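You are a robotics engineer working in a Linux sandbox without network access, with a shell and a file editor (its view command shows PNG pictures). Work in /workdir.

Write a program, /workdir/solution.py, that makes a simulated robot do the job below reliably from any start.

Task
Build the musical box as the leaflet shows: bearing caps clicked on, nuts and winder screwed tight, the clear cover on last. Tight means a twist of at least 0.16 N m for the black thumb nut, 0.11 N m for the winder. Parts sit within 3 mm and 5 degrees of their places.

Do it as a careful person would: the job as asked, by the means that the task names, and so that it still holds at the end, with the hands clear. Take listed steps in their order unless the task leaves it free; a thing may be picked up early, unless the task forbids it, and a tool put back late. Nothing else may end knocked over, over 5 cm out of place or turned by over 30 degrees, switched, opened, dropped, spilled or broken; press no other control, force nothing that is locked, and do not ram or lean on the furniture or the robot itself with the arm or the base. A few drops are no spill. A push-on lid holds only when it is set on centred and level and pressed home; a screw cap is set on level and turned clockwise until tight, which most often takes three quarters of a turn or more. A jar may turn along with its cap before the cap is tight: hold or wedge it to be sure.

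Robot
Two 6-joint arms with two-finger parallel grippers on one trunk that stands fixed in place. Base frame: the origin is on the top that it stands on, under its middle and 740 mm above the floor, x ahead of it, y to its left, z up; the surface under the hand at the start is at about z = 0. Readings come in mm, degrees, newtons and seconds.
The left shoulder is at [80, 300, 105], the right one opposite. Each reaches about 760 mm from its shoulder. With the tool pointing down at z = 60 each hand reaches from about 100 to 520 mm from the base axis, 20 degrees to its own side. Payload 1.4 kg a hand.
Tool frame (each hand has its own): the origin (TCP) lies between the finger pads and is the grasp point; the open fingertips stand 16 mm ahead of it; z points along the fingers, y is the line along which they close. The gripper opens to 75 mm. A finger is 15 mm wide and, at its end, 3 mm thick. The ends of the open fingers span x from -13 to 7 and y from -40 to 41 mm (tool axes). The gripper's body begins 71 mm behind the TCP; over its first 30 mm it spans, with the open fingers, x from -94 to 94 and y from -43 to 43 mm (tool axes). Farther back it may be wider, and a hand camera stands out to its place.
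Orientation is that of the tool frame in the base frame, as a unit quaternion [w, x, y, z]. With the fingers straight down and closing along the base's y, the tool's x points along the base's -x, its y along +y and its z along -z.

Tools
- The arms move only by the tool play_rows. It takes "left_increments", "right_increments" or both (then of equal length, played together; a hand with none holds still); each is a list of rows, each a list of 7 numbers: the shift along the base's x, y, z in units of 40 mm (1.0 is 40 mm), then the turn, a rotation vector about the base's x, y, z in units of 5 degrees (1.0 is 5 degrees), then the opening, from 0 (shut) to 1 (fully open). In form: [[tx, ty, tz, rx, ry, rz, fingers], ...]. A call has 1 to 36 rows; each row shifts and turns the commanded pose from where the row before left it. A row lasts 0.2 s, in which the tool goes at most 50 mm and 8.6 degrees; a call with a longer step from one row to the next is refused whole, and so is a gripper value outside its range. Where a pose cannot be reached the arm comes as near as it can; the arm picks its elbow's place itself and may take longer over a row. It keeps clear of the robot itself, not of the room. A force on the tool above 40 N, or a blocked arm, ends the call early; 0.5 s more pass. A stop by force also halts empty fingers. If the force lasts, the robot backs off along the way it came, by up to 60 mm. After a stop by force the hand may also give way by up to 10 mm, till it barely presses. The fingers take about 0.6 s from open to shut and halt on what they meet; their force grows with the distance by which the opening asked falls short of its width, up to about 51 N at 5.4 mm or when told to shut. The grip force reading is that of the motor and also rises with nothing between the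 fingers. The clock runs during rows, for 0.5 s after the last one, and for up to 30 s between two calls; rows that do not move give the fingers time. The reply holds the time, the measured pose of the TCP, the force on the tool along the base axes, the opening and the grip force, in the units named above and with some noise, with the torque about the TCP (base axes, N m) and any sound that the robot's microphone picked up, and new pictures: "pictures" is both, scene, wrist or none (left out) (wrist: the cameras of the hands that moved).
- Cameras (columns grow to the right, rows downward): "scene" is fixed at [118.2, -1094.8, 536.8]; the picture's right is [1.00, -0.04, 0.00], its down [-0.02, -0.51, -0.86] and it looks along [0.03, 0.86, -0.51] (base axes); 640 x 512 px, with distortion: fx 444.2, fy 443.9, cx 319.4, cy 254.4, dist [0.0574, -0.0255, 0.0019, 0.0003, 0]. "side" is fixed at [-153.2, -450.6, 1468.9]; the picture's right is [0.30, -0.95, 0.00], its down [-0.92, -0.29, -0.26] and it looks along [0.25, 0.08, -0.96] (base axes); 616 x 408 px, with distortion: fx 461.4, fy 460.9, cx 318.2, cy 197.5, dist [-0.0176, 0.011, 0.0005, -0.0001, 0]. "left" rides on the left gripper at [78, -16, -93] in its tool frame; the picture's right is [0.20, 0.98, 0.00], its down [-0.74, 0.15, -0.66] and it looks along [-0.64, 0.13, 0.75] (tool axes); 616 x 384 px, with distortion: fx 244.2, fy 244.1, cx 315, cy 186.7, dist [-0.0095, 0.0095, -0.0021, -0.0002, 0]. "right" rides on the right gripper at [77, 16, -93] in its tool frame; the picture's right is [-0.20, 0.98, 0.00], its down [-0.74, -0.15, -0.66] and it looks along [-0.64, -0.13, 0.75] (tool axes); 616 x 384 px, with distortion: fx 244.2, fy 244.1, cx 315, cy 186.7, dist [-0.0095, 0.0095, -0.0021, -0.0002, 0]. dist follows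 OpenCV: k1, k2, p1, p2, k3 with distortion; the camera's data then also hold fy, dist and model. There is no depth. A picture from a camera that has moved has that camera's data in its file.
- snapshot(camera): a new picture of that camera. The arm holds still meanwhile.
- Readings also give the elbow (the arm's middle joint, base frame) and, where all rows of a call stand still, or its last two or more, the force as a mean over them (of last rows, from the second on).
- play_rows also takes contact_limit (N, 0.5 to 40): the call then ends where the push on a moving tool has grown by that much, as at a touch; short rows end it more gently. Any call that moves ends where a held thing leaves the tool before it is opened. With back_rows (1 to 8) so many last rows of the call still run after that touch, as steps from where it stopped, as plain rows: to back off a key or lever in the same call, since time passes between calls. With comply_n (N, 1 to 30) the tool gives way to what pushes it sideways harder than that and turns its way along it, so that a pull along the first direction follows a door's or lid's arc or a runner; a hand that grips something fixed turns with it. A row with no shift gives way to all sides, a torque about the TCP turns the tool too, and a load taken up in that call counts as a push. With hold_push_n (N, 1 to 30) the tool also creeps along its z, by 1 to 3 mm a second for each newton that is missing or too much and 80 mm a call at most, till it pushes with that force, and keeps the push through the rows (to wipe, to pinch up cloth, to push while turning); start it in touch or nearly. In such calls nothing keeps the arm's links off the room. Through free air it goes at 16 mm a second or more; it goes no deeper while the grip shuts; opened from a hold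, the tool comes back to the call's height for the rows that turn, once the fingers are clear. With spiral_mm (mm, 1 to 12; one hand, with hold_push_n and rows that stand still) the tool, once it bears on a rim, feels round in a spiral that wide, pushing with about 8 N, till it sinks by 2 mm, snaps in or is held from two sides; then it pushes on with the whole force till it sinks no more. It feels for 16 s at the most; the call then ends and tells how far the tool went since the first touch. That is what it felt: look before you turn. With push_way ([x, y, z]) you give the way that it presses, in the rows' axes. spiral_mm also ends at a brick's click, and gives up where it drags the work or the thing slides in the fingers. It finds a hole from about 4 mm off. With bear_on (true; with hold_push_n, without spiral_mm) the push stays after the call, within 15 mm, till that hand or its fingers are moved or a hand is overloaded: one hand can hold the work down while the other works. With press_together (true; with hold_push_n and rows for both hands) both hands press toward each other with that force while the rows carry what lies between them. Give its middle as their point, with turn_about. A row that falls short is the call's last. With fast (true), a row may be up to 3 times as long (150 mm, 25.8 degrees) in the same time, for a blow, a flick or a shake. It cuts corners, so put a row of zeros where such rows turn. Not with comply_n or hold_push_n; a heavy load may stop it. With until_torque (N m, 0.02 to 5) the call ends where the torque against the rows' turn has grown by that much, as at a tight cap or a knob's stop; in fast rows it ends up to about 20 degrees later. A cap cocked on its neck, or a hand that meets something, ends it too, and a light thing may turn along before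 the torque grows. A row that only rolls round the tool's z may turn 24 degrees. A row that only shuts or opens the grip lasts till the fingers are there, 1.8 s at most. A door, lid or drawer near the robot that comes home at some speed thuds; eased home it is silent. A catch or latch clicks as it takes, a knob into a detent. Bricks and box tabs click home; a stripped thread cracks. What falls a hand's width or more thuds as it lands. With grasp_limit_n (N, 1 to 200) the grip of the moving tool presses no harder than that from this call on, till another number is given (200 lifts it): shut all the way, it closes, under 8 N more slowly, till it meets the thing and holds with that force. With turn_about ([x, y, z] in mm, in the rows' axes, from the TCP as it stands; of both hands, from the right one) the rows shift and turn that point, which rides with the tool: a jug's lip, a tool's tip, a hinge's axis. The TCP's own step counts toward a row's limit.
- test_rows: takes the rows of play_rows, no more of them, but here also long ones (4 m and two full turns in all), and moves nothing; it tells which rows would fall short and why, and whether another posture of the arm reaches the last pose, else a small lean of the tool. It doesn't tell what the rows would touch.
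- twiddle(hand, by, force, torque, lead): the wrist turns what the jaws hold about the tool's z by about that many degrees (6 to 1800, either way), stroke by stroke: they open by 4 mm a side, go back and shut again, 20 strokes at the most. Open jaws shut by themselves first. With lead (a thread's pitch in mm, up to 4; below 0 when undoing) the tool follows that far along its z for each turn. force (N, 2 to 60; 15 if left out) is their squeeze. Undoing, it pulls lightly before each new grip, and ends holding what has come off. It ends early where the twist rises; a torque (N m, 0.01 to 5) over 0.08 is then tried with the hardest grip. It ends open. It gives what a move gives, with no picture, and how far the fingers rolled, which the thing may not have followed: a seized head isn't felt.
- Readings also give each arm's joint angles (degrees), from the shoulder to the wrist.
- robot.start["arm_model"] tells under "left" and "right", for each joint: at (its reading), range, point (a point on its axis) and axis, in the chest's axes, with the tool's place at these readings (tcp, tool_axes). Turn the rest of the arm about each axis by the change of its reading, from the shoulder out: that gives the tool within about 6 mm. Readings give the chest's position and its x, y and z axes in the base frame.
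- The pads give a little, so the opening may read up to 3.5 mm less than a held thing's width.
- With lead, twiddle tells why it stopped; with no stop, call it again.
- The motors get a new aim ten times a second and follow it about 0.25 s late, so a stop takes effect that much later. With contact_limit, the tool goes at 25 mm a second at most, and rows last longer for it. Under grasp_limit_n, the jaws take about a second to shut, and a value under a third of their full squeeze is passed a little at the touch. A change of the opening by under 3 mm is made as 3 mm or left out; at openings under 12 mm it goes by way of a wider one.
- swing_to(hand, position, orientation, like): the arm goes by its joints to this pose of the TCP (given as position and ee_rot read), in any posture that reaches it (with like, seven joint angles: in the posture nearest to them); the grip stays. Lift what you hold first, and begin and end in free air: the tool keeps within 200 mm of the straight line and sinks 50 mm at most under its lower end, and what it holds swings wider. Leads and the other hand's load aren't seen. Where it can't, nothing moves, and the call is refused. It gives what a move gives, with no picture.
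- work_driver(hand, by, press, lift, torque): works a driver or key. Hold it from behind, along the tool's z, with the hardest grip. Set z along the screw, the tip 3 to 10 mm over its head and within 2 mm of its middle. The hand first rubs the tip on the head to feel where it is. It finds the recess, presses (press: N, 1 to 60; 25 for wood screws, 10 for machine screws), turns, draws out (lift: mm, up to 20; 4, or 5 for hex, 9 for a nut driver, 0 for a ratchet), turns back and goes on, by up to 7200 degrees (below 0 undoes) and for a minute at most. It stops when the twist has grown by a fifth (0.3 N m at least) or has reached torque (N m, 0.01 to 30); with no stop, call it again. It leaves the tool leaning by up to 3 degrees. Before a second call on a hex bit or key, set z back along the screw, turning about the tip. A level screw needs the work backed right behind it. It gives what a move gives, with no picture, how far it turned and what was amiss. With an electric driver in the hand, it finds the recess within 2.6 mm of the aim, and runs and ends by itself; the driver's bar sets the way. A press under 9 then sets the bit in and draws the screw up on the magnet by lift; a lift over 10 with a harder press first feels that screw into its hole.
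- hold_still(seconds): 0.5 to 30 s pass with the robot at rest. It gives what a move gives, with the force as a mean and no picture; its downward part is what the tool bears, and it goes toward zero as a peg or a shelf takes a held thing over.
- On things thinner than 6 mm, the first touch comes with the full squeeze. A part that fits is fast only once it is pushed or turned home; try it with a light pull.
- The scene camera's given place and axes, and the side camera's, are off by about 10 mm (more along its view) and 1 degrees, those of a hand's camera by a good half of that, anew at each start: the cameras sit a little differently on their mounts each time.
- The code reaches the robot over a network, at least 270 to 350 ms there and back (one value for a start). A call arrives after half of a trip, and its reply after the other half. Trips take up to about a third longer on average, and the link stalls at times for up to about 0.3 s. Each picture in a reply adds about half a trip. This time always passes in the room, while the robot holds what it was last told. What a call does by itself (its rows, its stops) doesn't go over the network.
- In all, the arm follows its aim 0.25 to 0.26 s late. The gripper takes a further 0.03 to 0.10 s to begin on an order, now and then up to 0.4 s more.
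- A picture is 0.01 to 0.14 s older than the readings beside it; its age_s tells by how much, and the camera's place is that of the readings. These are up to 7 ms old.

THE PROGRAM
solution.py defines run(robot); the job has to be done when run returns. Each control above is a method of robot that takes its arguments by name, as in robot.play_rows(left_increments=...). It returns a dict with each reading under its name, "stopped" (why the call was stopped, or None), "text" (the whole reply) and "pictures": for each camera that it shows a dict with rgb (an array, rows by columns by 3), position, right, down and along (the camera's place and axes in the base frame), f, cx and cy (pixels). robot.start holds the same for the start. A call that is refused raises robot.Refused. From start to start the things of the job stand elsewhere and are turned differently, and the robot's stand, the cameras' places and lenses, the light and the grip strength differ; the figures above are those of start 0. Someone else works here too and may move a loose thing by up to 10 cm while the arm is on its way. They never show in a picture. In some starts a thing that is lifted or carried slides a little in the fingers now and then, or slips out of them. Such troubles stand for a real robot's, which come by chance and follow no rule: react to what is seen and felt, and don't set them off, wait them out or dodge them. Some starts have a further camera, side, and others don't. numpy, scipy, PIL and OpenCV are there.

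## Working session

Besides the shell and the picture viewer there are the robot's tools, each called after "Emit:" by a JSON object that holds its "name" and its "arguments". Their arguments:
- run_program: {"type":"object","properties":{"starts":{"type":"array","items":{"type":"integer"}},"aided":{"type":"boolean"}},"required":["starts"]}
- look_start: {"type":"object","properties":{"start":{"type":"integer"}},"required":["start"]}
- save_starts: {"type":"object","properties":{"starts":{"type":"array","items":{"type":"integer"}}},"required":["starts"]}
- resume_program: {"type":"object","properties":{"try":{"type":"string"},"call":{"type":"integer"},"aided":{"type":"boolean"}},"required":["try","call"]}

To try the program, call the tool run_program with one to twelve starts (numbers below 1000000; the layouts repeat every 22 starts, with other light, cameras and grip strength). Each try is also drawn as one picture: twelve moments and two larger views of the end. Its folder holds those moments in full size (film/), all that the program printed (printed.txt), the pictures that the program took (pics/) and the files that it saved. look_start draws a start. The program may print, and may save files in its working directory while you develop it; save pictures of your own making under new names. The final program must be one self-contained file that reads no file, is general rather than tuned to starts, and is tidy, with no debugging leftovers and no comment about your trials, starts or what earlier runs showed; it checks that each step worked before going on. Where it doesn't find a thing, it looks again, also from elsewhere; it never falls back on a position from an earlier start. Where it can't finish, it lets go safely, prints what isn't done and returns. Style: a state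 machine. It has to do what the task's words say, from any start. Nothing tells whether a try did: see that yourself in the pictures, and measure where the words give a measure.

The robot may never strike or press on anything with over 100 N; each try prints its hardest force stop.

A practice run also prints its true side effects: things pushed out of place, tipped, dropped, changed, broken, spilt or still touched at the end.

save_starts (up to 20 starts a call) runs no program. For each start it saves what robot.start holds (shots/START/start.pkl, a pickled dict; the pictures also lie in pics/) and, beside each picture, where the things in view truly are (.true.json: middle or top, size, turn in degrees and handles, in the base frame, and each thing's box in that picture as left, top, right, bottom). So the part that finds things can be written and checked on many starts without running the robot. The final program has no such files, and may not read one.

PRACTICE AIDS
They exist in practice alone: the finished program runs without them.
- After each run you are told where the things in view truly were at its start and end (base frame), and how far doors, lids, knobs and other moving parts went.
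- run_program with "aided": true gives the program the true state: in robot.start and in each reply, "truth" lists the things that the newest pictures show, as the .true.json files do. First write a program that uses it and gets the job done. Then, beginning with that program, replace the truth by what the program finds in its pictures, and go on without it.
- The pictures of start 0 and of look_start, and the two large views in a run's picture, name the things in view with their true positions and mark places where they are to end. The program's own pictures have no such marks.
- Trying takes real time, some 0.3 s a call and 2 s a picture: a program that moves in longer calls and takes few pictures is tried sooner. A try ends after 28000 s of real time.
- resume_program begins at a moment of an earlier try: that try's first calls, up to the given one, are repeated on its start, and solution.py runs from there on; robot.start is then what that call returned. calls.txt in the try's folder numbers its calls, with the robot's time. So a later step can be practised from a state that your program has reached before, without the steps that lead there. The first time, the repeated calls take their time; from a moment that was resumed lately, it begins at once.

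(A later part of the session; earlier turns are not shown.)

```bash
cd /workdir && cat src/f_arm.py src/g_plan.py src/i_skills.py
```

```text
# ---------------------------------------------------------------- the arms

FULL_GAP, ROW_MM, ROW_DEGREES, MOST_ROWS = 75.0, 45.0, 8.0, 36


def rows_needed(a, b, mm=ROW_MM):
    return max(np.linalg.norm(b[:3, 3] - a[:3, 3]) / mm, np.linalg.norm(spin_of(b[:3, :3] @ a[:3, :3].T)) / ROW_DEGREES)


def between(a, b, share):
    return pose(spin(share * spin_of(b[:3, :3] @ a[:3, :3].T)) @ a[:3, :3], a[:3, 3] + share * (b[:3, 3] - a[:3, 3]))


def raised(T, height):
    return shift(z=height) @ T


class Arm:
    """One arm. Poses given to it are true ones; the belief turns them into readings."""

    def __init__(self, name, robot, belief):
        self.name, self.robot, self.belief = name, robot, belief
        self.side = 1 if name == "right" else -1
        self.slot, self.foot = belief.allot(belief.ARM_SPREAD), mirrored(shift(*COLUMN[:2]), self.side)
        self.load, self.opening, self.believed_at = None, FULL_GAP, np.zeros(6)
        self.note(robot.start)
        camera = robot.start["pictures"][name]
        u, _, vt = np.linalg.svd(np.array([camera["right"], camera["down"], camera["along"]], float).T)
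        self.mount = inv(self.reading) @ pose(u @ vt, camera["position"])

    def note(self, reply):
        w, x, y, z = reply[self.name + "_ee_rot"]
        self.reading = pose(Rotation.from_quat([x, y, z, w]).as_matrix(), reply[self.name + "_position"])
        self.joints = joints_for(self.reading, self.side)
        if np.isnan(self.joints).any():
            self.joints = np.array(reply[self.name + "_joint angles"])[[0, 1, 3, 4, 5, 6]]
        self.gap, self.reply = reply[self.name + "_finger_gap"], reply
        self.belief.travel(self, self.joints)

    @property
    def tool(self):
        return self.belief.tool(self, self.joints)

    def reading_at(self, q):
        return links(q, self.side)[-1]

    def play(self, readings=(), rest=1, look=False, **options):
        """Goes through the readings, a row each, and stays for some rows. Returns why it was stopped, if it was."""
        way = [self.reading, *readings]
        rows = [[*(b[:3, 3] - a[:3, 3]) / 40, *spin_of(b[:3, :3] @ a[:3, :3].T) / 5] for a, b in zip(way, way[1:])] + [[0] * 6] * rest
        rows = [[*map(float, row), self.opening / FULL_GAP] for row in rows]
        while rows:
            count = math.ceil(len(rows) / math.ceil(len(rows) / MOST_ROWS))
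            if look and count == len(rows):
                options["pictures"] = "wrist"
            self.note(self.robot.play_rows(**{self.name + "_increments": rows[:count]}, **options))
            rows = rows[count:]
            if self.reply["stopped"]:
                return self.reply["stopped"]
        return None

    def follow(self, postures, **options):
        """Goes from posture to posture, by the joints."""
        corners = [self.joints, *postures]
        fine = np.vstack([np.linspace(a, b, 20, endpoint=False) for a, b in zip(corners, corners[1:])] + corners[-1:])
        poses = [self.reading_at(q) for q in fine]
        gone = np.cumsum([0] + [rows_needed(a, b) for a, b in zip(poses, poses[1:])])
        marks = np.linspace(0, gone[-1], math.ceil(gone[-1] + 1e-6) + 1)[1:]
        return self.play([self.reading_at([np.interp(mark, gone, joint) for joint in fine.T]) for mark in marks], **options)

    def line(self, T, step=ROW_MM):
        """Readings on the straight way to T."""
        end = self.reading_at(self.belief.reading_for(self, T))
        if np.isnan(end).any():
            raise Setback("the arm does not reach there")
        count = math.ceil(rows_needed(self.reading, end, step) + 1e-6)
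        return [between(self.reading, end, (i + 1) / count) for i in range(count)]

    def glide(self, T, step=ROW_MM, **options):
        return self.play(self.line(T, step), **options)

    def grip(self, opening, **options):
        self.opening = float(np.clip(opening, 0, FULL_GAP))
        return self.play(**options)

    def picture(self):
        """The picture that came with the last reply, or else a new one."""
        if self.name not in (self.reply.get("pictures") or {}):
            self.play(look=True)
        return Picture(self.reply["pictures"][self.name], self)


# ---------------------------------------------------------------- keeping clear of things

class Setback(Exception):
    """A step did not go as planned."""


GRIPPER_CORNERS = np.vstack([FINGER_END, FINGER_ROOT, PALM.corners, CAMERA.corners])
POLE = Shape([("", rod(50, 0, 40)), ("", box(-200, 30, -30, 30, 0, 700))], step=10)
PILLAR = Shape([("", rod(48, 0, 150)), ("", slab(40, 105, 0, 20))], step=10)


def balls(q, side):
    """Centres and radii of balls that fill the wrist and the forearm."""
    frames = links(q, side)
    elbow, bend, wrist = frames[2][:3, 3], frames[3][:3, 3], frames[4][:3, 3]
    centres = [apply(frames[6], (-44, 0, -115)), wrist, *apply(frames[4], [(-55, 0, 0), (55, 0, 0)]), (wrist + bend) / 2,
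               *np.linspace(bend, elbow, 6)]
    return np.array(centres), np.array([48, 42, 36, 36, 40] + [45] * 6)


def separation(shape, T, other, place):
    """About how far two placed shapes are apart, up to 30 mm; negative if they overlap."""
    least = 30.0
    if np.linalg.norm(apply(T, shape.centre) - apply(place, other.centre)) < shape.radius + other.radius + least:
        for a, b, relative in ((shape, other, inv(place) @ T), (other, shape, inv(T) @ place)):
            points = apply(relative, a.probes)
            points = points[((points > b.corners.min(0) - least) & (points < b.corners.max(0) + least)).all(1)]
            if len(points):
                least = min(least, float(b.distance(points).min()))
    return least


class Room:
    """What the arms have to keep clear of, and ways around it."""

    def __init__(self, belief, arms):
        self.belief, self.arms = belief, arms
        self.fixtures = [(POLE, np.eye(4))] + [(PILLAR, arm.foot) for arm in arms]

    def obstacles(self, but=None):
        return self.fixtures + [(body.shape, self.belief.where(body)) for body in self.belief.bodies
                                if body.T is not None and body.holder is None and body is not but]

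    def clearance(self, arm, T, q, gap, obstacles, load=None):
        """The room that is left round the hand at T, and round its load (a shape and its pose in the tool's frame)."""
        solids = [(FINGER_SHAPES[s], T @ shift(y=s * gap / 2), 0) for s in (1, -1)] + [(PALM, T, 3), (CAMERA, T, 3)]
        if load is not None:
            solids.append((load[0], T @ load[1], 0))
        centres, radii = balls(q, arm.side)
        other = self.arms[self.arms[0] is arm]
        far_centres, far_radii = balls(other.joints, other.side)
        far_centres, far_radii = np.vstack([far_centres, apply(other.tool, [(40, 0, -80), (-20, 0, -40)])]), np.r_[far_radii, 70, 70]
        near_centres, near_radii = np.vstack([centres, apply(T, [(40, 0, -80), (-20, 0, -40)])]), np.r_[radii, 70, 70]
        least = (np.linalg.norm(near_centres[:, None] - far_centres, axis=2) - near_radii[:, None] - far_radii).min()
        least = min(least, (centres[:, 2] - radii).min() - 5)
        for shape, place in obstacles:
            least = min(least, (shape.distance(apply(inv(place), centres)) - radii).min() - 5,
                        *[separation(solid, at, shape, place) - margin for solid, at, margin in solids])
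        return least

    def way(self, arm, goal):
        """Postures that lead to the goal (joint readings) in free air."""
        obstacles = self.obstacles()
        load = None if arm.load is None else (arm.load.shape, arm.load.T)
        gap = arm.gap if load else max(arm.gap, arm.opening)

        def room_at(q):
            T = self.belief.tool(arm, q)
            height = min(lowest(T, GRIPPER_CORNERS)[2], lowest(T @ load[1], load[0].corners)[2] if load else 99)
            return min(height, self.clearance(arm, T, q, gap, obstacles, load))

        def detours(q):
            reach = max(200.0, np.linalg.norm(arm.reading_at(q)[:2, 3] - arm.foot[:2, 3]))
            up = [q - (0, math.degrees(height / reach), 0, 0, 0, 0) for height in (40, 100)]
            tucked = np.r_[q[0], TUCKED[1:5], q[5]]
            return [[], up[:1], up[1:], [tucked], [up[0], tucked]]

        def length(corners):
            return sum(np.abs((b - a) * (1, 1, 1, 0.6, 0.6, 0.3)).max() + 3 for a, b in zip(corners, corners[1:]))

        def tightest(a, b):
            key = (*a, *b)
            if key not in legs:
                legs[key] = 99.0
                for q in np.linspace(a, b, 2 + int(length([a, b]) / 2.5)):
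                    near_end = min(length([q, arm.joints]), length([q, goal])) - 3
                    legs[key] = min(legs[key], room_at(q) - min(18.0, ends - 1 + near_end))
                    if legs[key] < -10:
                        break
            return legs[key]

        legs, ends = {}, min(room_at(arm.joints), room_at(goal))
        ways = sorted(([arm.joints, *out, *back[::-1], goal] for out in detours(arm.joints) for back in detours(goal)), key=length)
        rated = []
        for corners in ways:
            rated.append(min(tightest(a, b) for a, b in zip(corners, corners[1:])))
            if rated[-1] >= 0:
                break
        if max(rated) < -10:
            raise Setback("no free way for the arm")
        return ways[int(np.argmax(rated))][1:]


def polar(azimuth, reach, height, pitch=4.0):
    """The posture with the tool that far from the arm's column; azimuths count towards the other arm."""
    return joints_for(pose(facing(azimuth, pitch), (*(COLUMN[:2] + reach * about(2, azimuth)[:2, 0]), height)), 1)


TUCKED, PARKED = polar(0, 210, 175), polar(-30, 200, 170)


# ---------------------------------------------------------------- routes: which hand takes a part how, and where it sets it down

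LEG_COST, FINGER_ROOM, HOVER = 12.0, 7.0, 30.0


class Route:
    """The cheapest chain of picks and puts that takes a part to its seat, by way of free spots on the table if need be.

    A hand may fail to reach both ends, or to turn the part as far as it has to be turned."""

    def __init__(self, room, body, kind, seats, drop, spots, holder=None, grip=None):
        self.room, self.body, self.kind = room, body, kind
        self.grips = kind.grips + ([grip] if holder else [])
        self.obstacles = room.obstacles(body)
        self.holder, self.here = holder, len(seats)
        self.stations = [(raised(seat, drop), seat) for seat in seats] + [(body.T, body.T)]
        if not self.solve(direct=True):
            yaws = [0] if len(kind.twins) > 12 and kind.twins[1][2, 2] == 1 else range(0, 360, 20)
            self.stations += [(flat(*spot, 0, yaw) @ leaning(kind.shape, rest, lean), flat(*spot, 0, yaw) @ rest)
                              for spot in spots for rest, leans in kind.rests for lean in leans for yaw in yaws]
            if not self.solve(direct=False):
                raise Setback("no hand can take it there")

    def efforts(self, poses):
        """What it costs each arm to hold the part at each pose with each grip, in each of the part's twin turns."""
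        grips = np.array([grip.tool for grip in self.grips])
        tools = np.array(poses)[:, None, None] @ (self.kind.twins[None] @ grips[:, None])
        costs = np.full((2, *tools.shape[:3]), np.inf)
        usable = tools[..., 2, 2] < -0.4
        usable[usable] = (tools[usable][:, 2] @ SILHOUETTE.T).min(1) > 0
        for a, arm in enumerate(self.room.arms):
            T = tools[usable]
            free = np.minimum(leeway(self.room.belief.rough_readings(arm, T)), leeway(self.room.belief.rough_readings(arm, raised(T, HOVER))) + 2)
            costs[a][usable] = np.where(free > 5, 30 / np.maximum(free, 1) + 6 * (1 + T[:, 2, 2]), np.inf)
        return tools, costs

    def solve(self, direct):
        (put_tools, put), (take_tools, take) = (self.efforts(poses) for poses in zip(*self.stations))
        take += np.array([grip.cost for grip in self.grips])[:, None] + LEG_COST
        here = self.here
        put[:, :here, [not grip.fitting for grip in self.grips]] = np.inf
        put[:, here] = np.inf
        put += np.array([angle_between(a[2, :3], b[2, :3]) / 5 for a, b in self.stations])[:, None, None]
        take[:, :, len(self.kind.grips):] = np.inf
        checked = set()

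        def confirm(costs, tools, a, m, g):
            """Strikes out the twin turns that would hit something. Tells if the cheapest one stands."""
            arm, first = self.room.arms[a], True
            while costs[a, m, g].min() < np.inf and (id(costs), a, m, g) not in checked:
                s = int(np.argmin(costs[a, m, g]))
                T, gap = tools[m, g, s], self.grips[g].span + 2 * FINGER_ROOM if costs is take else self.grips[g].width + 6
                if self.room.clearance(arm, T, self.room.belief.rough_readings(arm, T), min(gap, FULL_GAP), self.obstacles) > (0.3 if m < here else 1.5):
                    checked.add((id(costs), a, m, g))
                else:
                    costs[a, m, g, s], first = np.inf, False
            return first

        for _ in range(400):
            takes, puts = take.min(3), put.min(3)
            to_go = np.where(np.arange(len(self.stations)) < here, 0, np.inf)
            for _ in range(4):
                holding = (puts + to_go[:, None]).min(1)
                to_go[here:] = (takes + holding[:, None]).min((0, 2))[here:]
            hold = (self.room.arms.index(self.holder), len(self.grips) - 1) if self.holder else None
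            total = holding[hold] + LEG_COST if hold else to_go[here]
            if total > (2 * LEG_COST if direct else 1e6):
                return False
            m, sound, self.legs = here, True, []
            while m >= here and sound and len(self.legs) < 5:
                a, g = hold or np.unravel_index(np.argmin(takes[:, m] + holding), holding.shape)
                end = int(np.argmin(puts[a, :, g] + to_go))
                sound = (bool(hold) or confirm(take, take_tools, a, m, g)) and confirm(put, put_tools, a, end, g)
                self.legs.append(Leg(self.room.arms[a], self.grips[g], self.kind.twins[np.argmin(take[a, m, g])], end < here,
                                     *(T @ self.kind.twins[np.argmin(put[a, end, g])] for T in self.stations[end])))
                m, hold = end, None
            if sound:
                return True
        return False


class Leg:
    """One pick and put: the part, turned by twin, is taken with the grip, let go at release and comes to lie at rest."""

    def __init__(self, arm, grip, twin, last, release, rest):
        self.arm, self.grip, self.twin, self.last, self.release, self.rest = arm, grip, twin, last, release, rest


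def leaning(shape, rest, lean):
    T = turn(0, lean) @ rest
    return raised(T, -apply(T, shape.corners)[:, 2].min()) if lean else rest


SILHOUETTE = np.unique(np.c_[GRIPPER_CORNERS, np.ones(len(GRIPPER_CORNERS))], axis=0)


# ---------------------------------------------------------------- handling

ON_TABLE = variance(4, 4, 0.2, 0.3, 0.3, 5)
IN_HAND = variance(1.0, 0.3, 0.5, 1.0, 1.5, 1.0)
SLIDING = variance(0.6, 0.05, 0.6, 0.2, 1.5, 0.2)
TOUCH = 5.0


class Hands:
    """What the two arms can do with the parts."""

    def __init__(self, robot):
        self.robot, self.belief = robot, Belief()
        self.arms = [Arm(name, robot, self.belief) for name in ("right", "left")]
        self.room = Room(self.belief, self.arms)

    def park(self, arm):
        if np.abs(arm.joints - PARKED).max() > 5:
            arm.follow(self.room.way(arm, PARKED), rest=0)

    def travel(self, arm, T, **options):
        self.park(self.arms[self.arms[0] is arm])
        goal = self.belief.reading_for(arm, T)
        if leeway(goal) < 1:
            raise Setback("the arm does not reach there")
        if arm.follow(self.room.way(arm, goal), **options):
            raise Setback("the arm was stopped on its way")

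    def sight(self, picture, body, slack=None):
        """Measures a body in a picture. Tells if it was seen."""
        fit = self.belief.measure(picture, body, slack)
        seen = fit.share > 0.2 and fit.support > 0.4
        log("sight", body.name, seen, "sup %.2f con %.2f share %.2f surp %.1f" % (fit.support, fit.contrast, fit.share, getattr(fit, "surprise", 0)), fit.move)
        show(picture, body, fit)
        if seen:
            self.belief.learn(fit)
        return seen

    def take(self, body, leg):
        arm, grip, belief = leg.arm, leg.grip, self.belief
        hold = leg.twin @ grip.tool
        arm.opening = min(FULL_GAP, grip.span + 2 * FINGER_ROOM)
        self.travel(arm, raised(body.T @ hold, HOVER), look=True)
        self.sight(arm.picture(), body)
        floor = lowest(body.T @ hold, FINGER_END)[2]
        above = min(20, apply(body.T, body.shape.corners)[:, 2].max() + 5 - floor)
        arm.glide(raised(body.T @ hold, above), look=True)
        self.sight(arm.picture(), body)
        self.align(arm, lambda: raised(body.T @ hold, above - 1), 1.2)
        if floor < 11 and arm.glide(raised(body.T @ hold, -floor - 7), 4, contact_limit=TOUCH, look=True):
            tip = lowest(arm.tool, fingertips(arm.gap))
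            log("table touch at", tip)
            if tip[2] > 7:
                raise Setback("the fingers met something on their way down")
            belief.feel(arm, tip, 0)
            self.sight(arm.picture(), body)
        arm.glide(body.T @ hold, 5, contact_limit=TOUCH)
        off = twist_of(inv(arm.tool) @ body.T @ hold)
        log("take off", off)
        arm.grip(0)
        log("gap", arm.gap, "width", grip.width)
        belief.put(body, twist(off * (1, 0, 1, 0, 1, 0)) @ inv(grip.tool), IN_HAND, arm)
        arm.load = body
        arm.glide(raised(arm.tool, HOVER), 15, look=True)
        self.sight(arm.picture(), body)

    def align(self, arm, target, tolerance):
        for _ in range(3):
            if np.linalg.norm((arm.tool - target())[:2, 3]) < tolerance:
                return
            arm.glide(target())

    def let_go(self, arm, room=3.0):
        body = arm.load
        T = self.belief.where(body)
        arm.grip(arm.gap + 2 + 2 * room, rest=2)
        arm.load = None
        self.belief.put(body, T, ON_TABLE)
        return body

    def set_down(self, body, leg):
        arm = leg.arm
        self.travel(arm, raised(leg.release @ inv(body.T), 20), look=True)
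        self.sight(arm.picture(), body)
        arm.glide(raised(leg.release @ inv(body.T), 5), 10)
        arm.glide(raised(leg.release @ inv(body.T), -3), 2, contact_limit=4)
        log("set down at", twist_of(inv(leg.release) @ self.belief.where(body)))
        self.let_go(arm, 5)
        self.belief.put(body, leg.rest, ON_TABLE)
        arm.glide(raised(arm.tool, HOVER), 15, look=True)
        self.sight(arm.picture(), body)
```

```bash
cd /workdir && cat src/h_find.py t18.py
```

```text
# ---------------------------------------------------------------- finding things

SIGHT = 430.0


class Stencil:
    """Points inside a thing as it lies, by their colours, and points just beside it: a quick test of many places."""

    def __init__(self, shape, colours, rest, yaws, step):
        self.rest, self.yaws, self.step, self.radius = rest, yaws, step, shape.radius
        self.thin, count = "wire" in colours, 48 if shape.radius > 100 else 22
        random, corners = np.random.default_rng(0), apply(rest, shape.corners)
        self.top = corners[:, 2].max()
        heights = np.linspace(0, self.top, 12)[:, None]
        inside = {colour: [] for colour in colours}
        for k, solid in enumerate(shape.solids):
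            if shape.colours[k] in inside:
                points = random.uniform(solid.min(0), np.minimum(solid.max(0), (999, 999, 100)), (4000, 3))
                points = points[shape.distances(points)[:, k] < 0][:math.ceil(6 * np.prod(np.sort(np.ptp(solid, axis=0))[1:]) / step ** 2)]
                above = shape.distances((points[:, None] + heights[1:] * rest[2, :3]).reshape(-1, 3))[:, :len(shape.solids)] < 0
                inside[shape.colours[k]].extend(points[~np.delete(above, k, 1).reshape(len(points), -1).any(1)])
        self.inside = {channel_of(colour): apply(rest, random.permutation(points)[:count]) for colour, points in inside.items()}
        self.middle = np.vstack(list(self.inside.values()))[:, 2].mean()
        points = random.uniform(corners.min(0) - 3 * step, corners.max(0) + 3 * step, (900, 3)) * (1, 1, 0)
        gaps = shape.distance(apply(inv(rest), points[:, None] + heights * Z).reshape(-1, 3)).reshape(900, 12).min(1) / step - self.thin
        self.beside = points[(gaps > 0.7) & (gaps < 2)][:count]

    def best(self, picture, camera, clear, region):
        """The likeliest poses in a picture, with their scores.

        clear marks the pixels that show nothing known; region tells which places come into question."""
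        view, eye = inv(camera), camera[:3, 3]
        along = np.arange(-SIGHT, SIGHT, self.step)
        places = np.stack(np.meshgrid(along + eye[0], along + eye[1], [0.0]), -1).reshape(-1, 3)
        places = places[(np.linalg.norm(places - eye, axis=1) < SIGHT + self.radius / 2) & region(places)]
        middles = apply(view, places + self.middle * Z)
        places, uv = (v[middles[:, 2] > 30] for v in (places, picture.pixels(middles)))
        level, wide = (int(np.clip(math.log2(size / 2), 0, 6)) for size in (self.step * (1 + 2 * self.thin), self.radius))
        tint = np.max([picture.read(uv, channel, wide) for channel in self.inside], 0)
        places = places[picture.inside(uv, -self.radius) & (tint > 0.03 - 0.02 * self.thin)]

        def share(points, channels, unseen, gain=1):
            uv = picture.pixels(apply(view, points))
            at = np.clip(np.rint(uv).astype(int), 0, (picture.width - 1, picture.height - 1))
            shown = picture.inside(uv, 0) & clear[at[..., 1], at[..., 0]]
            value = np.minimum(1, gain * np.max([picture.read(uv, channel, level) for channel in channels], 0))
            return np.where(shown, value, 0.3 * unseen).sum(1) / np.where(shown, 1, 0.3).sum(1)

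        score, yaws, gain = np.zeros(len(places)), np.zeros(len(places)), 4 if self.thin else 1
        for yaw in self.yaws:
            R = about(2, yaw)
            own = np.prod([share(places[:, None] + points @ R.T, [channel], 0, gain) for channel, points in self.inside.items()], 0)
            own **= 1 / len(self.inside)
            index = np.nonzero(own > np.maximum(score, 0.1))[0]
            beside = places[index, None] + self.beside @ R.T
            beside[..., 2] = self.top * ((places[index] - eye) @ R @ self.beside.T > 0)
            own = own[index] * (1 - share(beside, self.inside, 0.5, gain)) * (0.4 + 0.6 * share(beside, [channel_of("table")], 0.5))
            better = own > score[index]
            score[index[better]], yaws[index[better]] = own[better], yaw
        found = []
        while len(found) < 4 and score.max(initial=0) > 0.05:
            i = np.argmax(score)
            found.append((float(score[i]), flat(*places[i], yaws[i]) @ self.rest))
            score[np.linalg.norm(places - places[i], axis=1) < min(self.radius, 60)] = 0
        return found


class Looks:
    """How to find one kind of thing.

    alike are turns at which it looks much the same from afar, heights tells how unsure its height is, least is the merit it needs."""

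    def __init__(self, shape, colours, rests, yaws, step, alike=(), heights=0.0, least=0.25):
        self.shape, self.step, self.alike, self.least = shape, step, (0, *alike), least
        self.spread = variance(60, 60, *((heights, 1.5, 1.5) if heights else (0.3, 0.3, 0.3)), 7)
        self.stencils = [Stencil(shape, colours, rest, yaws, step) for rest in rests]


UPRIGHT = [np.eye(4)]
LOOKS = {"base": Looks(BASE, ["walnut", "brass"], UPRIGHT, range(0, 180, 10), 12, [180]),
         "leaflet": Looks(LEAFLET, ["steel"], UPRIGHT, range(-60, 61, 10), 16, least=0.15),
         "cover": Looks(COVER, ["wire"], UPRIGHT, range(0, 180, 6), 8, least=0.17),
         "comb": Looks(COMB, ["steel"], [shift(z=10)], range(0, 180, 15), 8, [180], 7),
         "bar": Looks(BAR, ["copper"], [shift(z=10)], range(0, 180, 10), 6, [], 7),
         "cylinder": Looks(CYLINDER, ["brass"], [shift(z=17.5)], range(0, 180, 10), 7, [180], 2.5),
         "barrel": Looks(BARREL, ["blue"], UPRIGHT, [0], 4),
         "comb rest": Looks(COMB_REST, ["pine"], UPRIGHT, range(0, 90, 10), 7, [90], least=0.17),
         "cylinder rest": Looks(CYLINDER_REST, ["pine"], UPRIGHT, range(0, 180, 10), 7, least=0.2),
         "brake": Looks(BRAKE, ["red", "brass"], UPRIGHT, range(0, 180, 15), 3, least=0.2),
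         "wheel": Looks(WHEEL, ["white"], UPRIGHT, [0], 3),
         "nut": Looks(NUT, ["black"], UPRIGHT, [0], 3),
         "winder": Looks(WINDER, ["steel"], [WINDER_LYING], range(0, 360, 24), 3, [120, 240]),
         "cap": Looks(CAP, ["steel"], [CAP_LYING], range(0, 360, 20), 2.5)}


def lying_at(camera, seen, shape, like):
    """The pose that lies as the pose like does, in the line of sight and the turn of a shape seen by a camera."""
    T, eye = camera @ seen, camera[:3, 3]
    R = about(2, spin_of(T[:3, :3] @ like[:3, :3].T)[2]) @ like[:3, :3]
    anchor = shape.centre * (shape.radius < 100)
    ray = apply(T, anchor) - eye
    return pose(R, eye + ray * (apply(like, anchor)[2] - eye[2]) / ray[2] - R @ anchor)


class Finder:
    """Looks for things in pictures and enters them in the belief."""

    def __init__(self, belief):
        self.belief = belief

    def merit(self, picture, body, fit, on_table=True):
        """How well a fit explains the picture, 0 to 1."""
        if fit.share < 0.15 or fit.support < 0.15:
            return 0.0
        inside, ends, table = likeness(picture, body.shape, fit.T, self.belief.blockers(picture, body))
        fit.parts = (fit.support, inside, ends, fit.share)
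        doubt = math.exp(-max(0.0, fit.surprise - 3) / 3) * (min(1.0, table / 0.12) if on_table else 1)
        return fit.support * inside * ends * min(1.0, 0.5 + fit.share) * doubt

    def rate(self, body, picture, T):
        """Settles a guess on a picture. Returns its merit and the pose."""
        looks, best = LOOKS[body.name], (0.0, T)
        for pinned in (0.6 * looks.step, 0.3 * looks.step):
            self.belief.put(body, T, looks.spread)
            fit = self.belief.measure(picture, body, pinned)
            T, merit = lying_at(self.belief.camera(picture), fit.T, body.shape, T), self.merit(picture, body, fit)
            best = (merit, T) if merit > best[0] else best
            if not 0.04 < merit < 0.4:
                break
        body.T = None
        self.last = fit
        return best

    def enter(self, body, T, first, pictures, merit):
        """Enters a body that was found in one picture, unless something else is there, and measures it in the others."""
        belief = self.belief
        if merit < LOOKS[body.name].least or any(
                other.T is not None and other.holder is None and separation(body.shape, T, other.shape, belief.where(other)) < -5
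                for other in belief.bodies):
            return
        belief.put(body, T, LOOKS[body.name].spread)
        for picture in sorted(pictures, key=lambda picture: np.abs(picture.joints - first.joints).max()):
            if body.name != "leaflet" and np.linalg.norm(belief.camera(picture)[:3, 3] - body.T[:3, 3]) < SIGHT + body.shape.radius:
                fit = belief.measure(picture, body, 1.0 if picture is first else None)
                if self.merit(picture, body, fit) > 0.6 * merit:
                    belief.learn(fit)

    def try_at(self, body, T, pictures):
        """Looks for a body at one pose."""
        views = sorted(((inv(self.belief.camera(picture)) @ T, picture) for picture in pictures), key=lambda view: np.linalg.norm(view[0][:3, 3]))
        rated = [(*self.rate(body, picture, T), picture) for seen, picture in views[:4] if Outline(picture, body.shape, seen, ()).share > 0.4]
        if rated:
            merit, T, picture = max(rated, key=lambda entry: entry[0])
            self.enter(body, T, picture, pictures, merit)

    def find(self, bodies, pictures, region):
        """Looks for those of the bodies whose places aren't known. The best fit takes a place first."""
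        missing, rated = [body for body in bodies if body.T is None], []
        clear = [self.belief.unexplained(picture) for picture in pictures] if missing else []
        for body in {body.name: body for body in missing}.values():
            looks, count = LOOKS[body.name], sum(other.name == body.name for other in missing)
            guesses = [(score, picture, T) for picture, mask in zip(pictures, clear) for stencil in looks.stencils
                       for score, T in stencil.best(picture, self.belief.camera(picture), mask, region)]
            sure = 0
            for score, picture, guess in sorted(guesses, key=lambda guess: -guess[0])[:6 + 4 * count]:
                middle = shift(*apply(guess, body.shape.centre))
                rated += [(*self.rate(body, picture, middle @ turn(2, angle) @ inv(middle) @ guess), body.name, picture, self.last, score) for angle in looks.alike]
                sure += max(entry[0] for entry in rated[-len(looks.alike):]) > 0.45
                if sure >= 4 * count - 2:
                    break
        log_rated(self, rated, pictures)
        for merit, T, name, picture, *_ in sorted(rated, key=lambda entry: -entry[0]):
            body = next((body for body in missing if body.name == name and body.T is None), None)
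            if body is not None:
                self.enter(body, T, picture, pictures, merit)


class Table:
    """Where the table top has been seen bare."""

    CELL, CORNER, CELLS = 8.0, np.array([-100.0, -760.0]), (90, 150)

    def __init__(self, belief):
        self.belief, self.bare = belief, np.zeros(self.CELLS, np.uint8)
        self.points = np.c_[np.indices(self.CELLS).reshape(2, -1).T * self.CELL + self.CORNER, np.zeros(self.bare.size)]

    def note(self, picture):
        points = apply(inv(self.belief.camera(picture)), self.points)
        uv = picture.pixels(points)
        shown = np.nonzero((points[:, 2] > 30) & (np.linalg.norm(points, axis=1) < SIGHT) & picture.inside(uv))[0]
        self.bare.flat[shown[picture.read(uv[shown], channel_of("table")) > 0.6]] = 1

    def at(self, grid, points):
        index = np.clip(np.rint((points[..., :2] - self.CORNER) / self.CELL).astype(int), 0, np.subtract(self.CELLS, 1))
        return grid[index[..., 0], index[..., 1]]

    def holds(self, points):
        """Which of the points lie over the table."""
        broad, top = cv2.morphologyEx(self.bare, cv2.MORPH_OPEN, np.ones((5, 5), np.uint8)), np.zeros_like(self.bare)
        if broad.any():
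            cv2.fillConvexPoly(top, cv2.convexHull(cv2.findNonZero(broad)), 1)
        return self.at(cv2.dilate(top, np.ones((3, 3), np.uint8)), points) > 0

    def room(self, obstacles):
        """For each cell, how far it is from all but bare table."""
        free = cv2.morphologyEx(self.bare, cv2.MORPH_CLOSE, np.ones((2, 2), np.uint8), borderValue=0)
        for shape, T in obstacles:
            free.flat[np.min([shape.distance(apply(inv(T), self.points + z * Z)) for z in (2, 8, 16)], 0) < self.CELL / 2] = 0
        return cv2.distanceTransform(np.pad(free, 1), cv2.DIST_L2, 5)[1:-1, 1:-1] * self.CELL
exec(open('hz.py').read())
SH={'base':BASE,'leaflet':LEAFLET,'comb rest':COMB_REST,'cylinder rest':CYLINDER_REST,**{k:v.shape for k,v in KINDS.items()}}
V=int(os.environ.get('V',0))
def log_rated(F,rated,pictures):
    if not V: return
    for k in {r[2] for r in rated}:
        o=[]
        if os.environ.get('K') and k not in os.environ['K'].split(','): continue
        for m,T,n,p,f,sc in sorted([r for r in rated if r[2]==k],key=lambda r:-r[0])[:V]:
            n2,U=min(tp,key=lambda u:np.linalg.norm(T[:2,3]-u[1][:2,3]));d=np.linalg.norm(T[:2,3]-U[:2,3])
            o.append('%.2f[%s|%.2f]/%d:'%(m,' '.join('%d'%(100*x) for x in getattr(f,'parts',())),sc,pictures.index(p))+('%.0f,%.0f'%(d,wrap(bearing(T[:,0])-bearing(U[:,0]))) if n2==k and d<150 else n2 if d<50 else '?(%.0f,%.0f)'%tuple(T[:2,3])))
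        print('   ',k,' '.join(o))
for s in map(int,sys.argv[1:]):
    start,rs=start_of(s);B=Belief();A=FakeArm(B,'right',start);A.load=None;B.see_fingers(A.pic(start));F=Finder(B);TB=Table(B)
    t=time.time();P=[A.pic(r) for r in rs];tp=true_parts(s)+[('base',true_base(s)),('leaflet',true_base(s)@shift(248,-200))]
    tp+=[('comb rest',dict(tp)['comb']@shift(20,0,-14))]
    G=[['base'],['leaflet'],['cover','comb','bar','cylinder','barrel'],['comb rest'],['cylinder rest'],['brake','wheel','nut','nut','winder','cap','cap']]
    G=[[B.add(k,SH[k]) for k in g] for g in G];B.base=G[0][0];print('start',s);tt=[]
    for g in G:
        t=time.time();get=lambda k:[b for b in B.bodies if b.name==k][0].T;n=g[0].name
        hint=None
        if n=='comb rest' and get('comb') is not None: hint=flat(*apply(get('comb'),(20,0,0))[:2],0,bearing(get('comb')[:,0]))
        if n=='cylinder rest' and get('cylinder') is not None and get('cylinder')[2,3]>17: hint=flat(*get('cylinder')[:2,3],0,bearing(get('cylinder')[:,0]))
        if hint is not None: F.try_at(g[0],hint,P)
        if n=='leaflet': [TB.note(p) for p in P]
        F.find(g,P,(lambda x:x[:,0]>-60) if n=='base' else (lambda x:x[:,0]>B.base.T[0,3]+200) if n=='leaflet' else lambda x:TB.holds(x)&(x[:,1]<B.base.T[1,3]+130)&(x[:,0]<get('leaflet')[0,3]));tt.append('%.0f'%(time.time()-t))
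    o=[]
    for b in B.bodies:
        if b.T is None: o.append(b.name+':MISSING');continue
        T=true_base(s)@inv(B.base.T)@b.T if B.base.T is not None else b.T
        c=[U for n,U in tp if n==b.name]
        if not c: o.append(b.name+':(%.0f,%.0f,%.0f)'%(*T[:2,3],bearing(T[:,0])));continue
        U=min(c,key=lambda U:np.linalg.norm(T[:2,3]-U[:2,3]));a=wrap(bearing(T[:,0])-bearing(U[:,0]))
        if b.name in('nut','wheel','barrel'):a=0
        if b.name in('bar','brake','cover','comb rest'):a=wrap(2*a)/2
        if b.name=='leaflet':T[1,3]=U[1,3]
        d=np.linalg.norm(T[:2,3]-U[:2,3]);o.append(b.name+':%.0f,%.0f,%.0f'%(d,T[2,3]-U[2,3],a)+('!!!' if d>10 or abs(a)>10 else ''))
    print('  ',tt,' '.join(o),flush=True)
    pickle.dump((B,A,[(p.r) for p in P]),open(f'v/surv{s}.pkl','wb')) if 0 else 0
    cv2.imwrite(f'v/tab{s}.png',cv2.resize(np.uint8(TB.bare*100+TB.holds(TB.points).reshape(TB.CELLS)*50+np.minimum(TB.room([(b.shape,b.T) for b in B.bodies if b.T is not None]),50)*2)[::-1,::-1],None,fx=3,fy=3,interpolation=0))
```

```bash
cd /workdir && cat devhook.py mk.sh mock.py tplan.py; cat exp2.py
```

```text
# ---- development hooks
import os, pickle, time, sys, json, glob
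np.set_printoptions(precision=2, suppress=True, linewidth=200)
DEV = dict(calls=0, shown=0)
def log(*a):
    with open('log.txt', 'a') as f: print(*a, file=f)
def show(picture, body, fit, tag=''):
    B = picture.arm.belief
    uv = picture.pixels(apply(fit.T, body.shape.corners)); c = (uv.max(0) + uv.min(0)) / 2; r = float(np.clip((uv.max(0) - uv.min(0)).max() * .75, 45, 260)); sc = 200 / r
    A = np.array([[sc, 0, 200 - sc * c[0]], [0, sc, 200 - sc * c[1]]])
    im = cv2.warpAffine(picture.rgb[:, :, ::-1], A, (400, 400), flags=cv2.INTER_CUBIC); im = ((im / 255.) ** .8 * 255).astype(np.uint8)
    for u, v in Outline(picture, body.shape, fit.T, B.blockers(picture, body)).uv @ A[:, :2].T + A[:, 2]: cv2.circle(im, (int(u + .5), int(v + .5)), 0, (255, 0, 255), -1)
    DEV['shown'] += 1; name = '%03d_%02d_%s' % (DEV['calls'], DEV['shown'] % 100, body.name)
    cv2.putText(im, name + ' %.2f' % fit.support + tag, (4, 14), 0, .5, (0, 255, 255), 1); os.makedirs('fit', exist_ok=True); cv2.imwrite('fit/' + name + '.jpg', im, [1, 92])
class Recorder:
    def __init__(s, robot): s.r = robot; s.start = robot.start; s.Refused = robot.Refused
    def __getstate__(s): return {}
    def __getattr__(s, name):
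        if name.startswith('__'): raise AttributeError(name)
        def call(**k):
            r = getattr(s.r, name)(**k); DEV['calls'] += 1
            os.makedirs('rec', exist_ok=True); pickle.dump((name, k, r), open('rec/%04d.pkl' % DEV['calls'], 'wb'))
            h = k.get('hand') or ('left' if 'left_increments' in k else 'right'); rows = k.get(h + '_increments')
            o = {a: b for a, b in k.items() if 'increments' not in a}
            if h + '_position' in r:
                tot = np.sum(rows, 0)[:6] * [40, 40, 40, 5, 5, 5] if rows else ''
                extra = [l for l in r['text'].split('\n') if not l.startswith(('t:', 'left_', 'right_', 'chest', 'left joints', 'right joints', 'truth'))]
                log('#%d t%.0f %s %s n%d' % (DEV['calls'], r['t'], h[0], name if name != 'play_rows' else '', len(rows or ())), np.round(tot, 1) if rows else '', o or '', '-> p', r[h + '_position'], 'F', r[h + '_ft_force'], 'M', r[h + '_torque'], 'gap', r[h + '_finger_gap'], r[h + '_grasp_force'], ('STOP ' + str(r['stopped'])[:70]) if r['stopped'] else '', ' | '.join(l for l in extra if not l.startswith('stopped in row'))[:400])
            DEV['last'] = r
            return r
        return call
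def truth(name):
    return [(t['centre'], t['yaw'], t['tilt'], t['foot_top_z']) for t in DEV['last'].get('truth', []) if name in t['name']]
#!/bin/sh
cat src/[a-y]_*.py "$@" > devsol.py
printf 'import sys\nsys.path.insert(0, "/workdir")\nfrom devsol import run\n' > solution.py
# kinematic mock: catches plain errors
import sys,os,pickle,numpy as np
s=int(sys.argv[1]);os.makedirs(f'/tmp/mock_start{s}',exist_ok=True);os.chdir(f'/tmp/mock_start{s}');os.system('rm -rf log.txt fit rec')
sys.path.insert(0,'/workdir');from devsol import *
class Mock:
    Refused=RuntimeError
    def __init__(m):
        m.start=pickle.load(open(f'/workdir/shots/{s}/start.pkl','rb'));m.r=dict(m.start);m.T={}
        for h in('left','right'):
            w,x,y,z=m.r[h+'_ee_rot'];m.T[h]=pose(Rotation.from_quat([x,y,z,w]).as_matrix(),m.r[h+'_position'])
    def play_rows(m,**k):
        r=m.r=dict(m.r);r['stopped']=None;r['pictures']={};r['text']=''
        for h in('left','right'):
            for row in k.get(h+'_increments',()):
                assert np.linalg.norm(row[:3])<=1.25 and np.linalg.norm(row[3:6])*5<=8.6 and 0<=row[6]<=1,row
                m.T[h]=pose(spin(np.array(row[3:6])*5)@m.T[h][:3,:3],m.T[h][:3,3]+np.array(row[:3])*40);r['t']+=.2;r[h+'_finger_gap']=row[6]*75
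                r[h+'_position']=m.T[h][:3,3].round(1).tolist();r[h+'_ee_rot']=np.roll(Rotation.from_matrix(m.T[h][:3,:3]).as_quat(),1)
                if k.get('pictures'): r['pictures'][h]={**m.start['pictures'][h],'rgb':np.zeros((384,616,3),np.uint8)}
        r['t']+=.9;return r
    def snapshot(m,**k): return m.r
    def twiddle(m,**k): return m.play_rows()
t=time.time();run(Mock());print(s,'calls',DEV['calls'],'t',DEV['last']['t'],'cpu',time.time()-t)
exec(open('dv.py').read())
from truth import things
NAMES={'pinned cylinder':'cylinder','steel comb':'comb','copper clamp bar':'bar','spring barrel':'barrel','governor wheel':'wheel','air brake':'brake','clear cover':'cover','bearing cap':'cap','black thumb nut':'nut','winder':'winder'}
def true_pose(t):
    k=NAMES[t['name']];x,y,z=t['centre'];yaw=t['yaw'];f=t['foot_top_z'][0]
    if k=='cap': return flat(x,y,0,yaw+90)@CAP_LYING
    if k=='winder': return flat(x,y,0,yaw)@WINDER_LYING
    if k=="cylinder": return flat(x,y,z,yaw+180)
    if k in('comb','bar','cover'): return flat(x,y,f,yaw+90)
    return flat(x,y,0,yaw)
SEATS={'cylinder':[(flat(22.2,-3.07,57.9,90),0)],'cap':[(shift(*p,51.9),3) for p in POSTS],'comb':[(shift(-21.5,-5.07,52.3),16)],'bar':[(shift(-36.25,-5.07,58.3),1.5)],'nut':[(shift(*p,62.3),0) for p in STUDS],
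 'barrel':[(shift(*ARBOR,33.9),0)],'winder':[(shift(*ARBOR,55),6)],'brake':[(flat(*BRAKE_PIN,35.9,90),0)],'wheel':[(shift(*WHEEL_PIN,33.9),0)],'cover':[(shift(z=21.6),0)]}
class Rb: pass
if __name__=='__main__':
  for s in map(int,sys.argv[1:]):
    rb=Rb();rb.start=rd(f'shots/{s}/start.pkl');B=Belief();arms=[Arm(h,rb,B) for h in('right','left')]
    for a in arms: a.joints=PARKED
    room=Room(B,arms);th=things(s);bodies=[];B.base=B.add('base',BASE);B.put(B.base,flat(225 if s in(13,21) else 275,{0:-160,5:-160,7:-160,8:-160,19:-160,2:40,11:40,20:40,10:90,21:90,14:-60}.get(s,140),0,0),np.zeros((6,6)));room.fixtures.append((Shape([('',prism([(245,0),(440,0),(400,268)],-410,10))],step=10),B.base.T.copy()))
    for t in th:
        if t['name'] in NAMES:
            k=NAMES[t['name']];T=true_pose(t)
            if any(b.name==k and np.linalg.norm(b.T[:3,3]-T[:3,3])<12 for b in bodies): continue
            b=B.add(k,KINDS[k].shape);B.put(b,T,np.zeros((6,6)));bodies.append(b)
    if B.base is None: print(s,'no base');continue
    out=[];t0=time.time()
    for k in KINDS:
        for b,(seat,drop) in zip([b for b in bodies if b.name==k],SEATS[k]):
            obs=room.obstacles(b);g=np.array([(x,y,5) for x in range(100,460,20) for y in range(-480,200,20)],float)
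            d=np.min([sh.distance(apply(inv(T),g)) for sh,T in obs],0);spots=[]
            d=d-b.shape.radius
            for _ in range(14):
                i=np.argmax(np.minimum(d,60)-0.03*np.linalg.norm(g[:,:2]-(200,-80),axis=1))
                if d[i]<15: break
                spots.append(g[i,:2]);d[np.linalg.norm(g-g[i],axis=1)<70]=-1
            t=time.time()
            try:
                r=Route(room,b,KINDS[k],[B.base.T@seat@t for t in ([turn(2,a) for a in range(0,180,5)] if b.name=='winder' else ROUND[:1])],drop,spots)
                out.append(k+':'+''.join(l.arm.name[0].upper()+str(KINDS[k].grips.index(l.grip)) for l in r.legs)+('(%.0fs)'%(time.time()-t) if time.time()-t>2 else ''))
            except Setback as e: out.append(k+':FAIL(%d,%.0fs)'%(len(spots),time.time()-t))
            b.seat=seat
    print(s,B.base.T[:2,3],' '.join(out),flush=True)
sys.path.insert(0,'/workdir')
NAMES={'pinned cylinder':'cylinder','steel comb':'comb','copper clamp bar':'bar','spring barrel':'barrel','governor wheel':'wheel','air brake':'brake','clear cover':'cover','bearing cap':'cap','black thumb nut':'nut','winder':'winder'}
BY={0:-160,5:-160,7:-160,8:-160,19:-160,2:40,11:40,20:40,10:90,21:90,14:-60}
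def things(s):
    th=[]
    for ss in (s%22, s%22+22):
        for f in glob.glob(f'/workdir/shots/{ss}/pics/*.true.json'): th+=json.load(open(f))['things']
    return th
def true_pose(t):
    k=NAMES[t['name']];x,y,z=t['centre'];yaw=t['yaw'];f=t['foot_top_z'][0]
    if k=='cap': return flat(x,y,0,yaw+90)@CAP_LYING
    if k=='winder': return flat(x,y,0,yaw)@WINDER_LYING
    if k=="cylinder": return flat(x,y,z,yaw+180)@turn(1,-1.7 if z<16 else 0)
    if k in('comb','bar','cover'): return flat(x,y,f,yaw+90)
    return flat(x,y,0,yaw)
SEATS={'cylinder':[(flat(22.2,-3.07,57.9,90),0)],'cap':[(shift(*p,51.9),3) for p in POSTS],'comb':[(shift(-21.5,-5.07,52.3),16)],'bar':[(shift(-36.25,-5.07,58.3),1.5)],'nut':[(shift(*p,62.3),0) for p in STUDS],
 'barrel':[(shift(*ARBOR,33.9),0)],'winder':[(shift(*ARBOR,55),6)],'brake':[(flat(*BRAKE_PIN,35.9,90),0)],'wheel':[(shift(*WHEEL_PIN,33.9),0)],'cover':[(shift(z=21.6),0)]}
ENTRY={'cylinder':10,'cap':12.1,'comb':20.7,'bar':14.7,'nut':10.7,'barrel':31.2,'winder':10.1,'brake':27.5,'wheel':21.3,'cover':65}
def setup(H,s,th):
    B=H.belief;s=s%22
    B.base=B.add('base',BASE);B.put(B.base,flat(225 if s in(13,21) else 275,BY.get(s,140),0,0),variance(3,3,.3,.1,.1,1))
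    H.room.fixtures.append((Shape([('',prism([(245,0),(440,0),(400,268)],-410,10))],step=10),B.base.T.copy()))
    for t in th:
        if t['name'] in NAMES:
            k=NAMES[t['name']];T=true_pose(t)
            if any(b.name==k and np.linalg.norm(b.T[:3,3]-T[:3,3])<14 for b in B.bodies): continue
            B.put(B.add(k,KINDS[k].shape),T,variance(3,3,.4,.4,.6,3))
def spots_for(H,b):
    obs=H.room.obstacles(b);g=np.array([(x,y,5) for x in range(100,460,20) for y in range(-480,200,20)],float)
    d=np.min([sh.distance(apply(inv(T),g)) for sh,T in obs],0)-b.shape.radius;spots=[]
    for _ in range(14):
        i=np.argmax(np.minimum(d,60)-0.03*np.linalg.norm(g[:,:2]-(200,-80),axis=1))
        if d[i]<15: break
        spots.append(g[i,:2]);d[np.linalg.norm(g-g[i],axis=1)<70]=-1
    return spots
def look_base(H,arm):
    B=H.belief;n=0
    for dx,dy,yaw,pitch in((-20,-70,30,8),(-30,0,0,12),(-20,50,75,15),(-20,-40,-30,5)):
        T=B.base.T@pose(facing(yaw*arm.side,pitch),(dx,dy*arm.side,135))
        if leeway(B.reading_for(arm,T))>4:
            H.travel(arm,T,look=True);H.sight(arm.picture(),B.base)
def fetch(H,b,i=0):
    B=H.belief;seat,drop=SEATS[b.name][i];kind=KINDS[b.name]
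    for _ in range(4):
        leg=Route(H.room,b,kind,[B.base.T@seat@t for t in ([turn(2,a) for a in range(0,180,5)] if b.name=='winder' else ROUND[:1])],drop,spots_for(H,b)).legs[0];arm=leg.arm
        log('== take',b.name,arm.name,kind.grips.index(leg.grip),leg.last);H.take(b,leg);log('truth',truth(b.name),'believed',apply(B.where(b),b.shape.centre))
        leg=Route(H.room,b,kind,[B.base.T@seat@t for t in ([turn(2,a) for a in range(0,180,5)] if b.name=='winder' else ROUND[:1])],drop,spots_for(H,b),arm,Grip(inv(b.T),leg.grip.width,0,leg.grip.fitting)).legs[0]
        if leg.last: return arm,inv(B.base.T)@leg.rest
        H.set_down(b,leg);log('truth',truth(b.name),'believed',apply(B.where(b),b.shape.centre))
def hover(H,arm,b,seat):
    B=H.belief;e=ENTRY[b.name];at=lambda h:raised(B.base.T@seat@inv(b.T),h)
    H.travel(arm,at(e+15),look=True);p=arm.picture();H.sight(p,b);H.sight(p,B.base)
    arm.glide(at(e+5),look=True);p=arm.picture();H.sight(p,b);H.sight(p,B.base)
    H.align(arm,lambda:at(e+3),.5);log('truth',truth(b.name),'believed',apply(B.where(b),b.shape.centre));off(H,b,seat)
    return at
def off(H,b,seat):
    B=H.belief;T=B.where(b);S=B.base.T@seat;log('  offset',b.name,T[:3,3]-S[:3,3],spin_of(T[:3,:3]@S[:3,:3].T));return T[2,3]-S[2,3]
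def check(H,arm,b,seat,h=30):
    B=H.belief;arm.glide(raised(arm.tool,h),15,look=True);p=arm.picture();H.sight(p,B.base);log('truth',truth(b.name))
    B.put(b,B.base.T@seat,variance(1,1,5,3,3,3));H.sight(p,b);off(H,b,seat);b.seat=seat
def drop_in(H,b,i=0,depth=-2):
    arm,seat=fetch(H,b,i);at=hover(H,arm,b,seat);e=ENTRY[b.name]
    arm.glide(at(max(depth,e-4)),2,contact_limit=6);h=off(H,b,seat)
    if h>max(depth,e-4)+2.5 and b.name in('barrel','brake','wheel','bar'):
        arm.play(rest=2,hold_push_n=6,spiral_mm=3,push_way=[0,0,-1]);h=off(H,b,seat)
    if depth<e-4:
        arm.glide(raised(arm.tool,depth-h),4,contact_limit=6);off(H,b,seat)
    arm.play(look=True);log('truth',truth(b.name))
    return arm,seat
def mark(H,name): log('MARK',name,DEV['calls']);pickle.dump((H,DEV['calls']),open(f'mark_{name}.pkl','wb'))
def screw(H,arm,b,seat):
    r=H.robot
    arm.note(r.twiddle(hand=arm.name,by=360,force=25,lead=1.0));off(H,b,seat);arm.opening=arm.gap;arm.play(look=True);log('truth',truth(b.name))
    arm.note(r.twiddle(hand=arm.name,by=720,force=25,lead=1.0,torque=.2));off(H,b,seat);arm.opening=arm.gap;arm.play(look=True);log('truth',truth(b.name))
def run(robot):
    s=int(os.getcwd().split('start')[-1]);H=Hands(Recorder(robot));B=H.belief
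    for a in H.arms: log('fingers',B.see_fingers(a.picture()))
    setup(H,s,things(s));R=H.arms[0];look_base(H,R)
    get=lambda k:[b for b in B.bodies if b.name==k and b.seat is None][0]
    for k in {0:['cylinder','cap','cap1','comb'],7:['barrel','winder'],8:['brake','wheel','cover'],5:['nut'],19:['comb','bar','nut']}[s]:
        i=int(k=='cap1');k=k.rstrip('1');b=get(k);mark(H,k+str(i))
        try:
            arm,seat=drop_in(H,b,i,{'comb':15.5,'bar':0}.get(k,-2));mark(H,k+str(i)+'in')
            if k=='nut': screw(H,arm,b,seat)
            if k=='cap':
                for f in(10,20,30): arm.glide(raised(arm.tool,-15),3,contact_limit=f);off(H,b,seat)
                arm.play([raised(arm.reading,3)])
            H.let_go(arm,2);check(H,arm,b,seat)
        except Setback as e: log('SETBACK',e);print('setback',k,e);break
    if s==5:
        b=get('cap');spot=spots_for(H,b);spot=min(spot,key=lambda p:abs(np.hypot(p[0]-60,p[1]+300)-270));az=bearing(spot-(60,-300));log('spot',spot);R.opening=30
        for pitch in(0,52,-42,-36):
            try:
                G=flat(*spot,0,az)@pinch(0,pitch,0);low=apply(G,GRIPPER_CORNERS)[:,2].min();log('pitch',pitch,'lowest',low)
                H.travel(R,raised(G,18-low));R.glide(raised(G,-low-22),2,contact_limit=5,look=True)
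                log('touch',pitch,apply(R.tool,GRIPPER_CORNERS)[:,2].min(),apply(R.tool,FINGER_END)[:,2].min(),angle_between(R.tool[:3,2],-Z));robot.snapshot(camera='scene');R.glide(raised(R.tool,30))
            except Setback as e: log(e)
```

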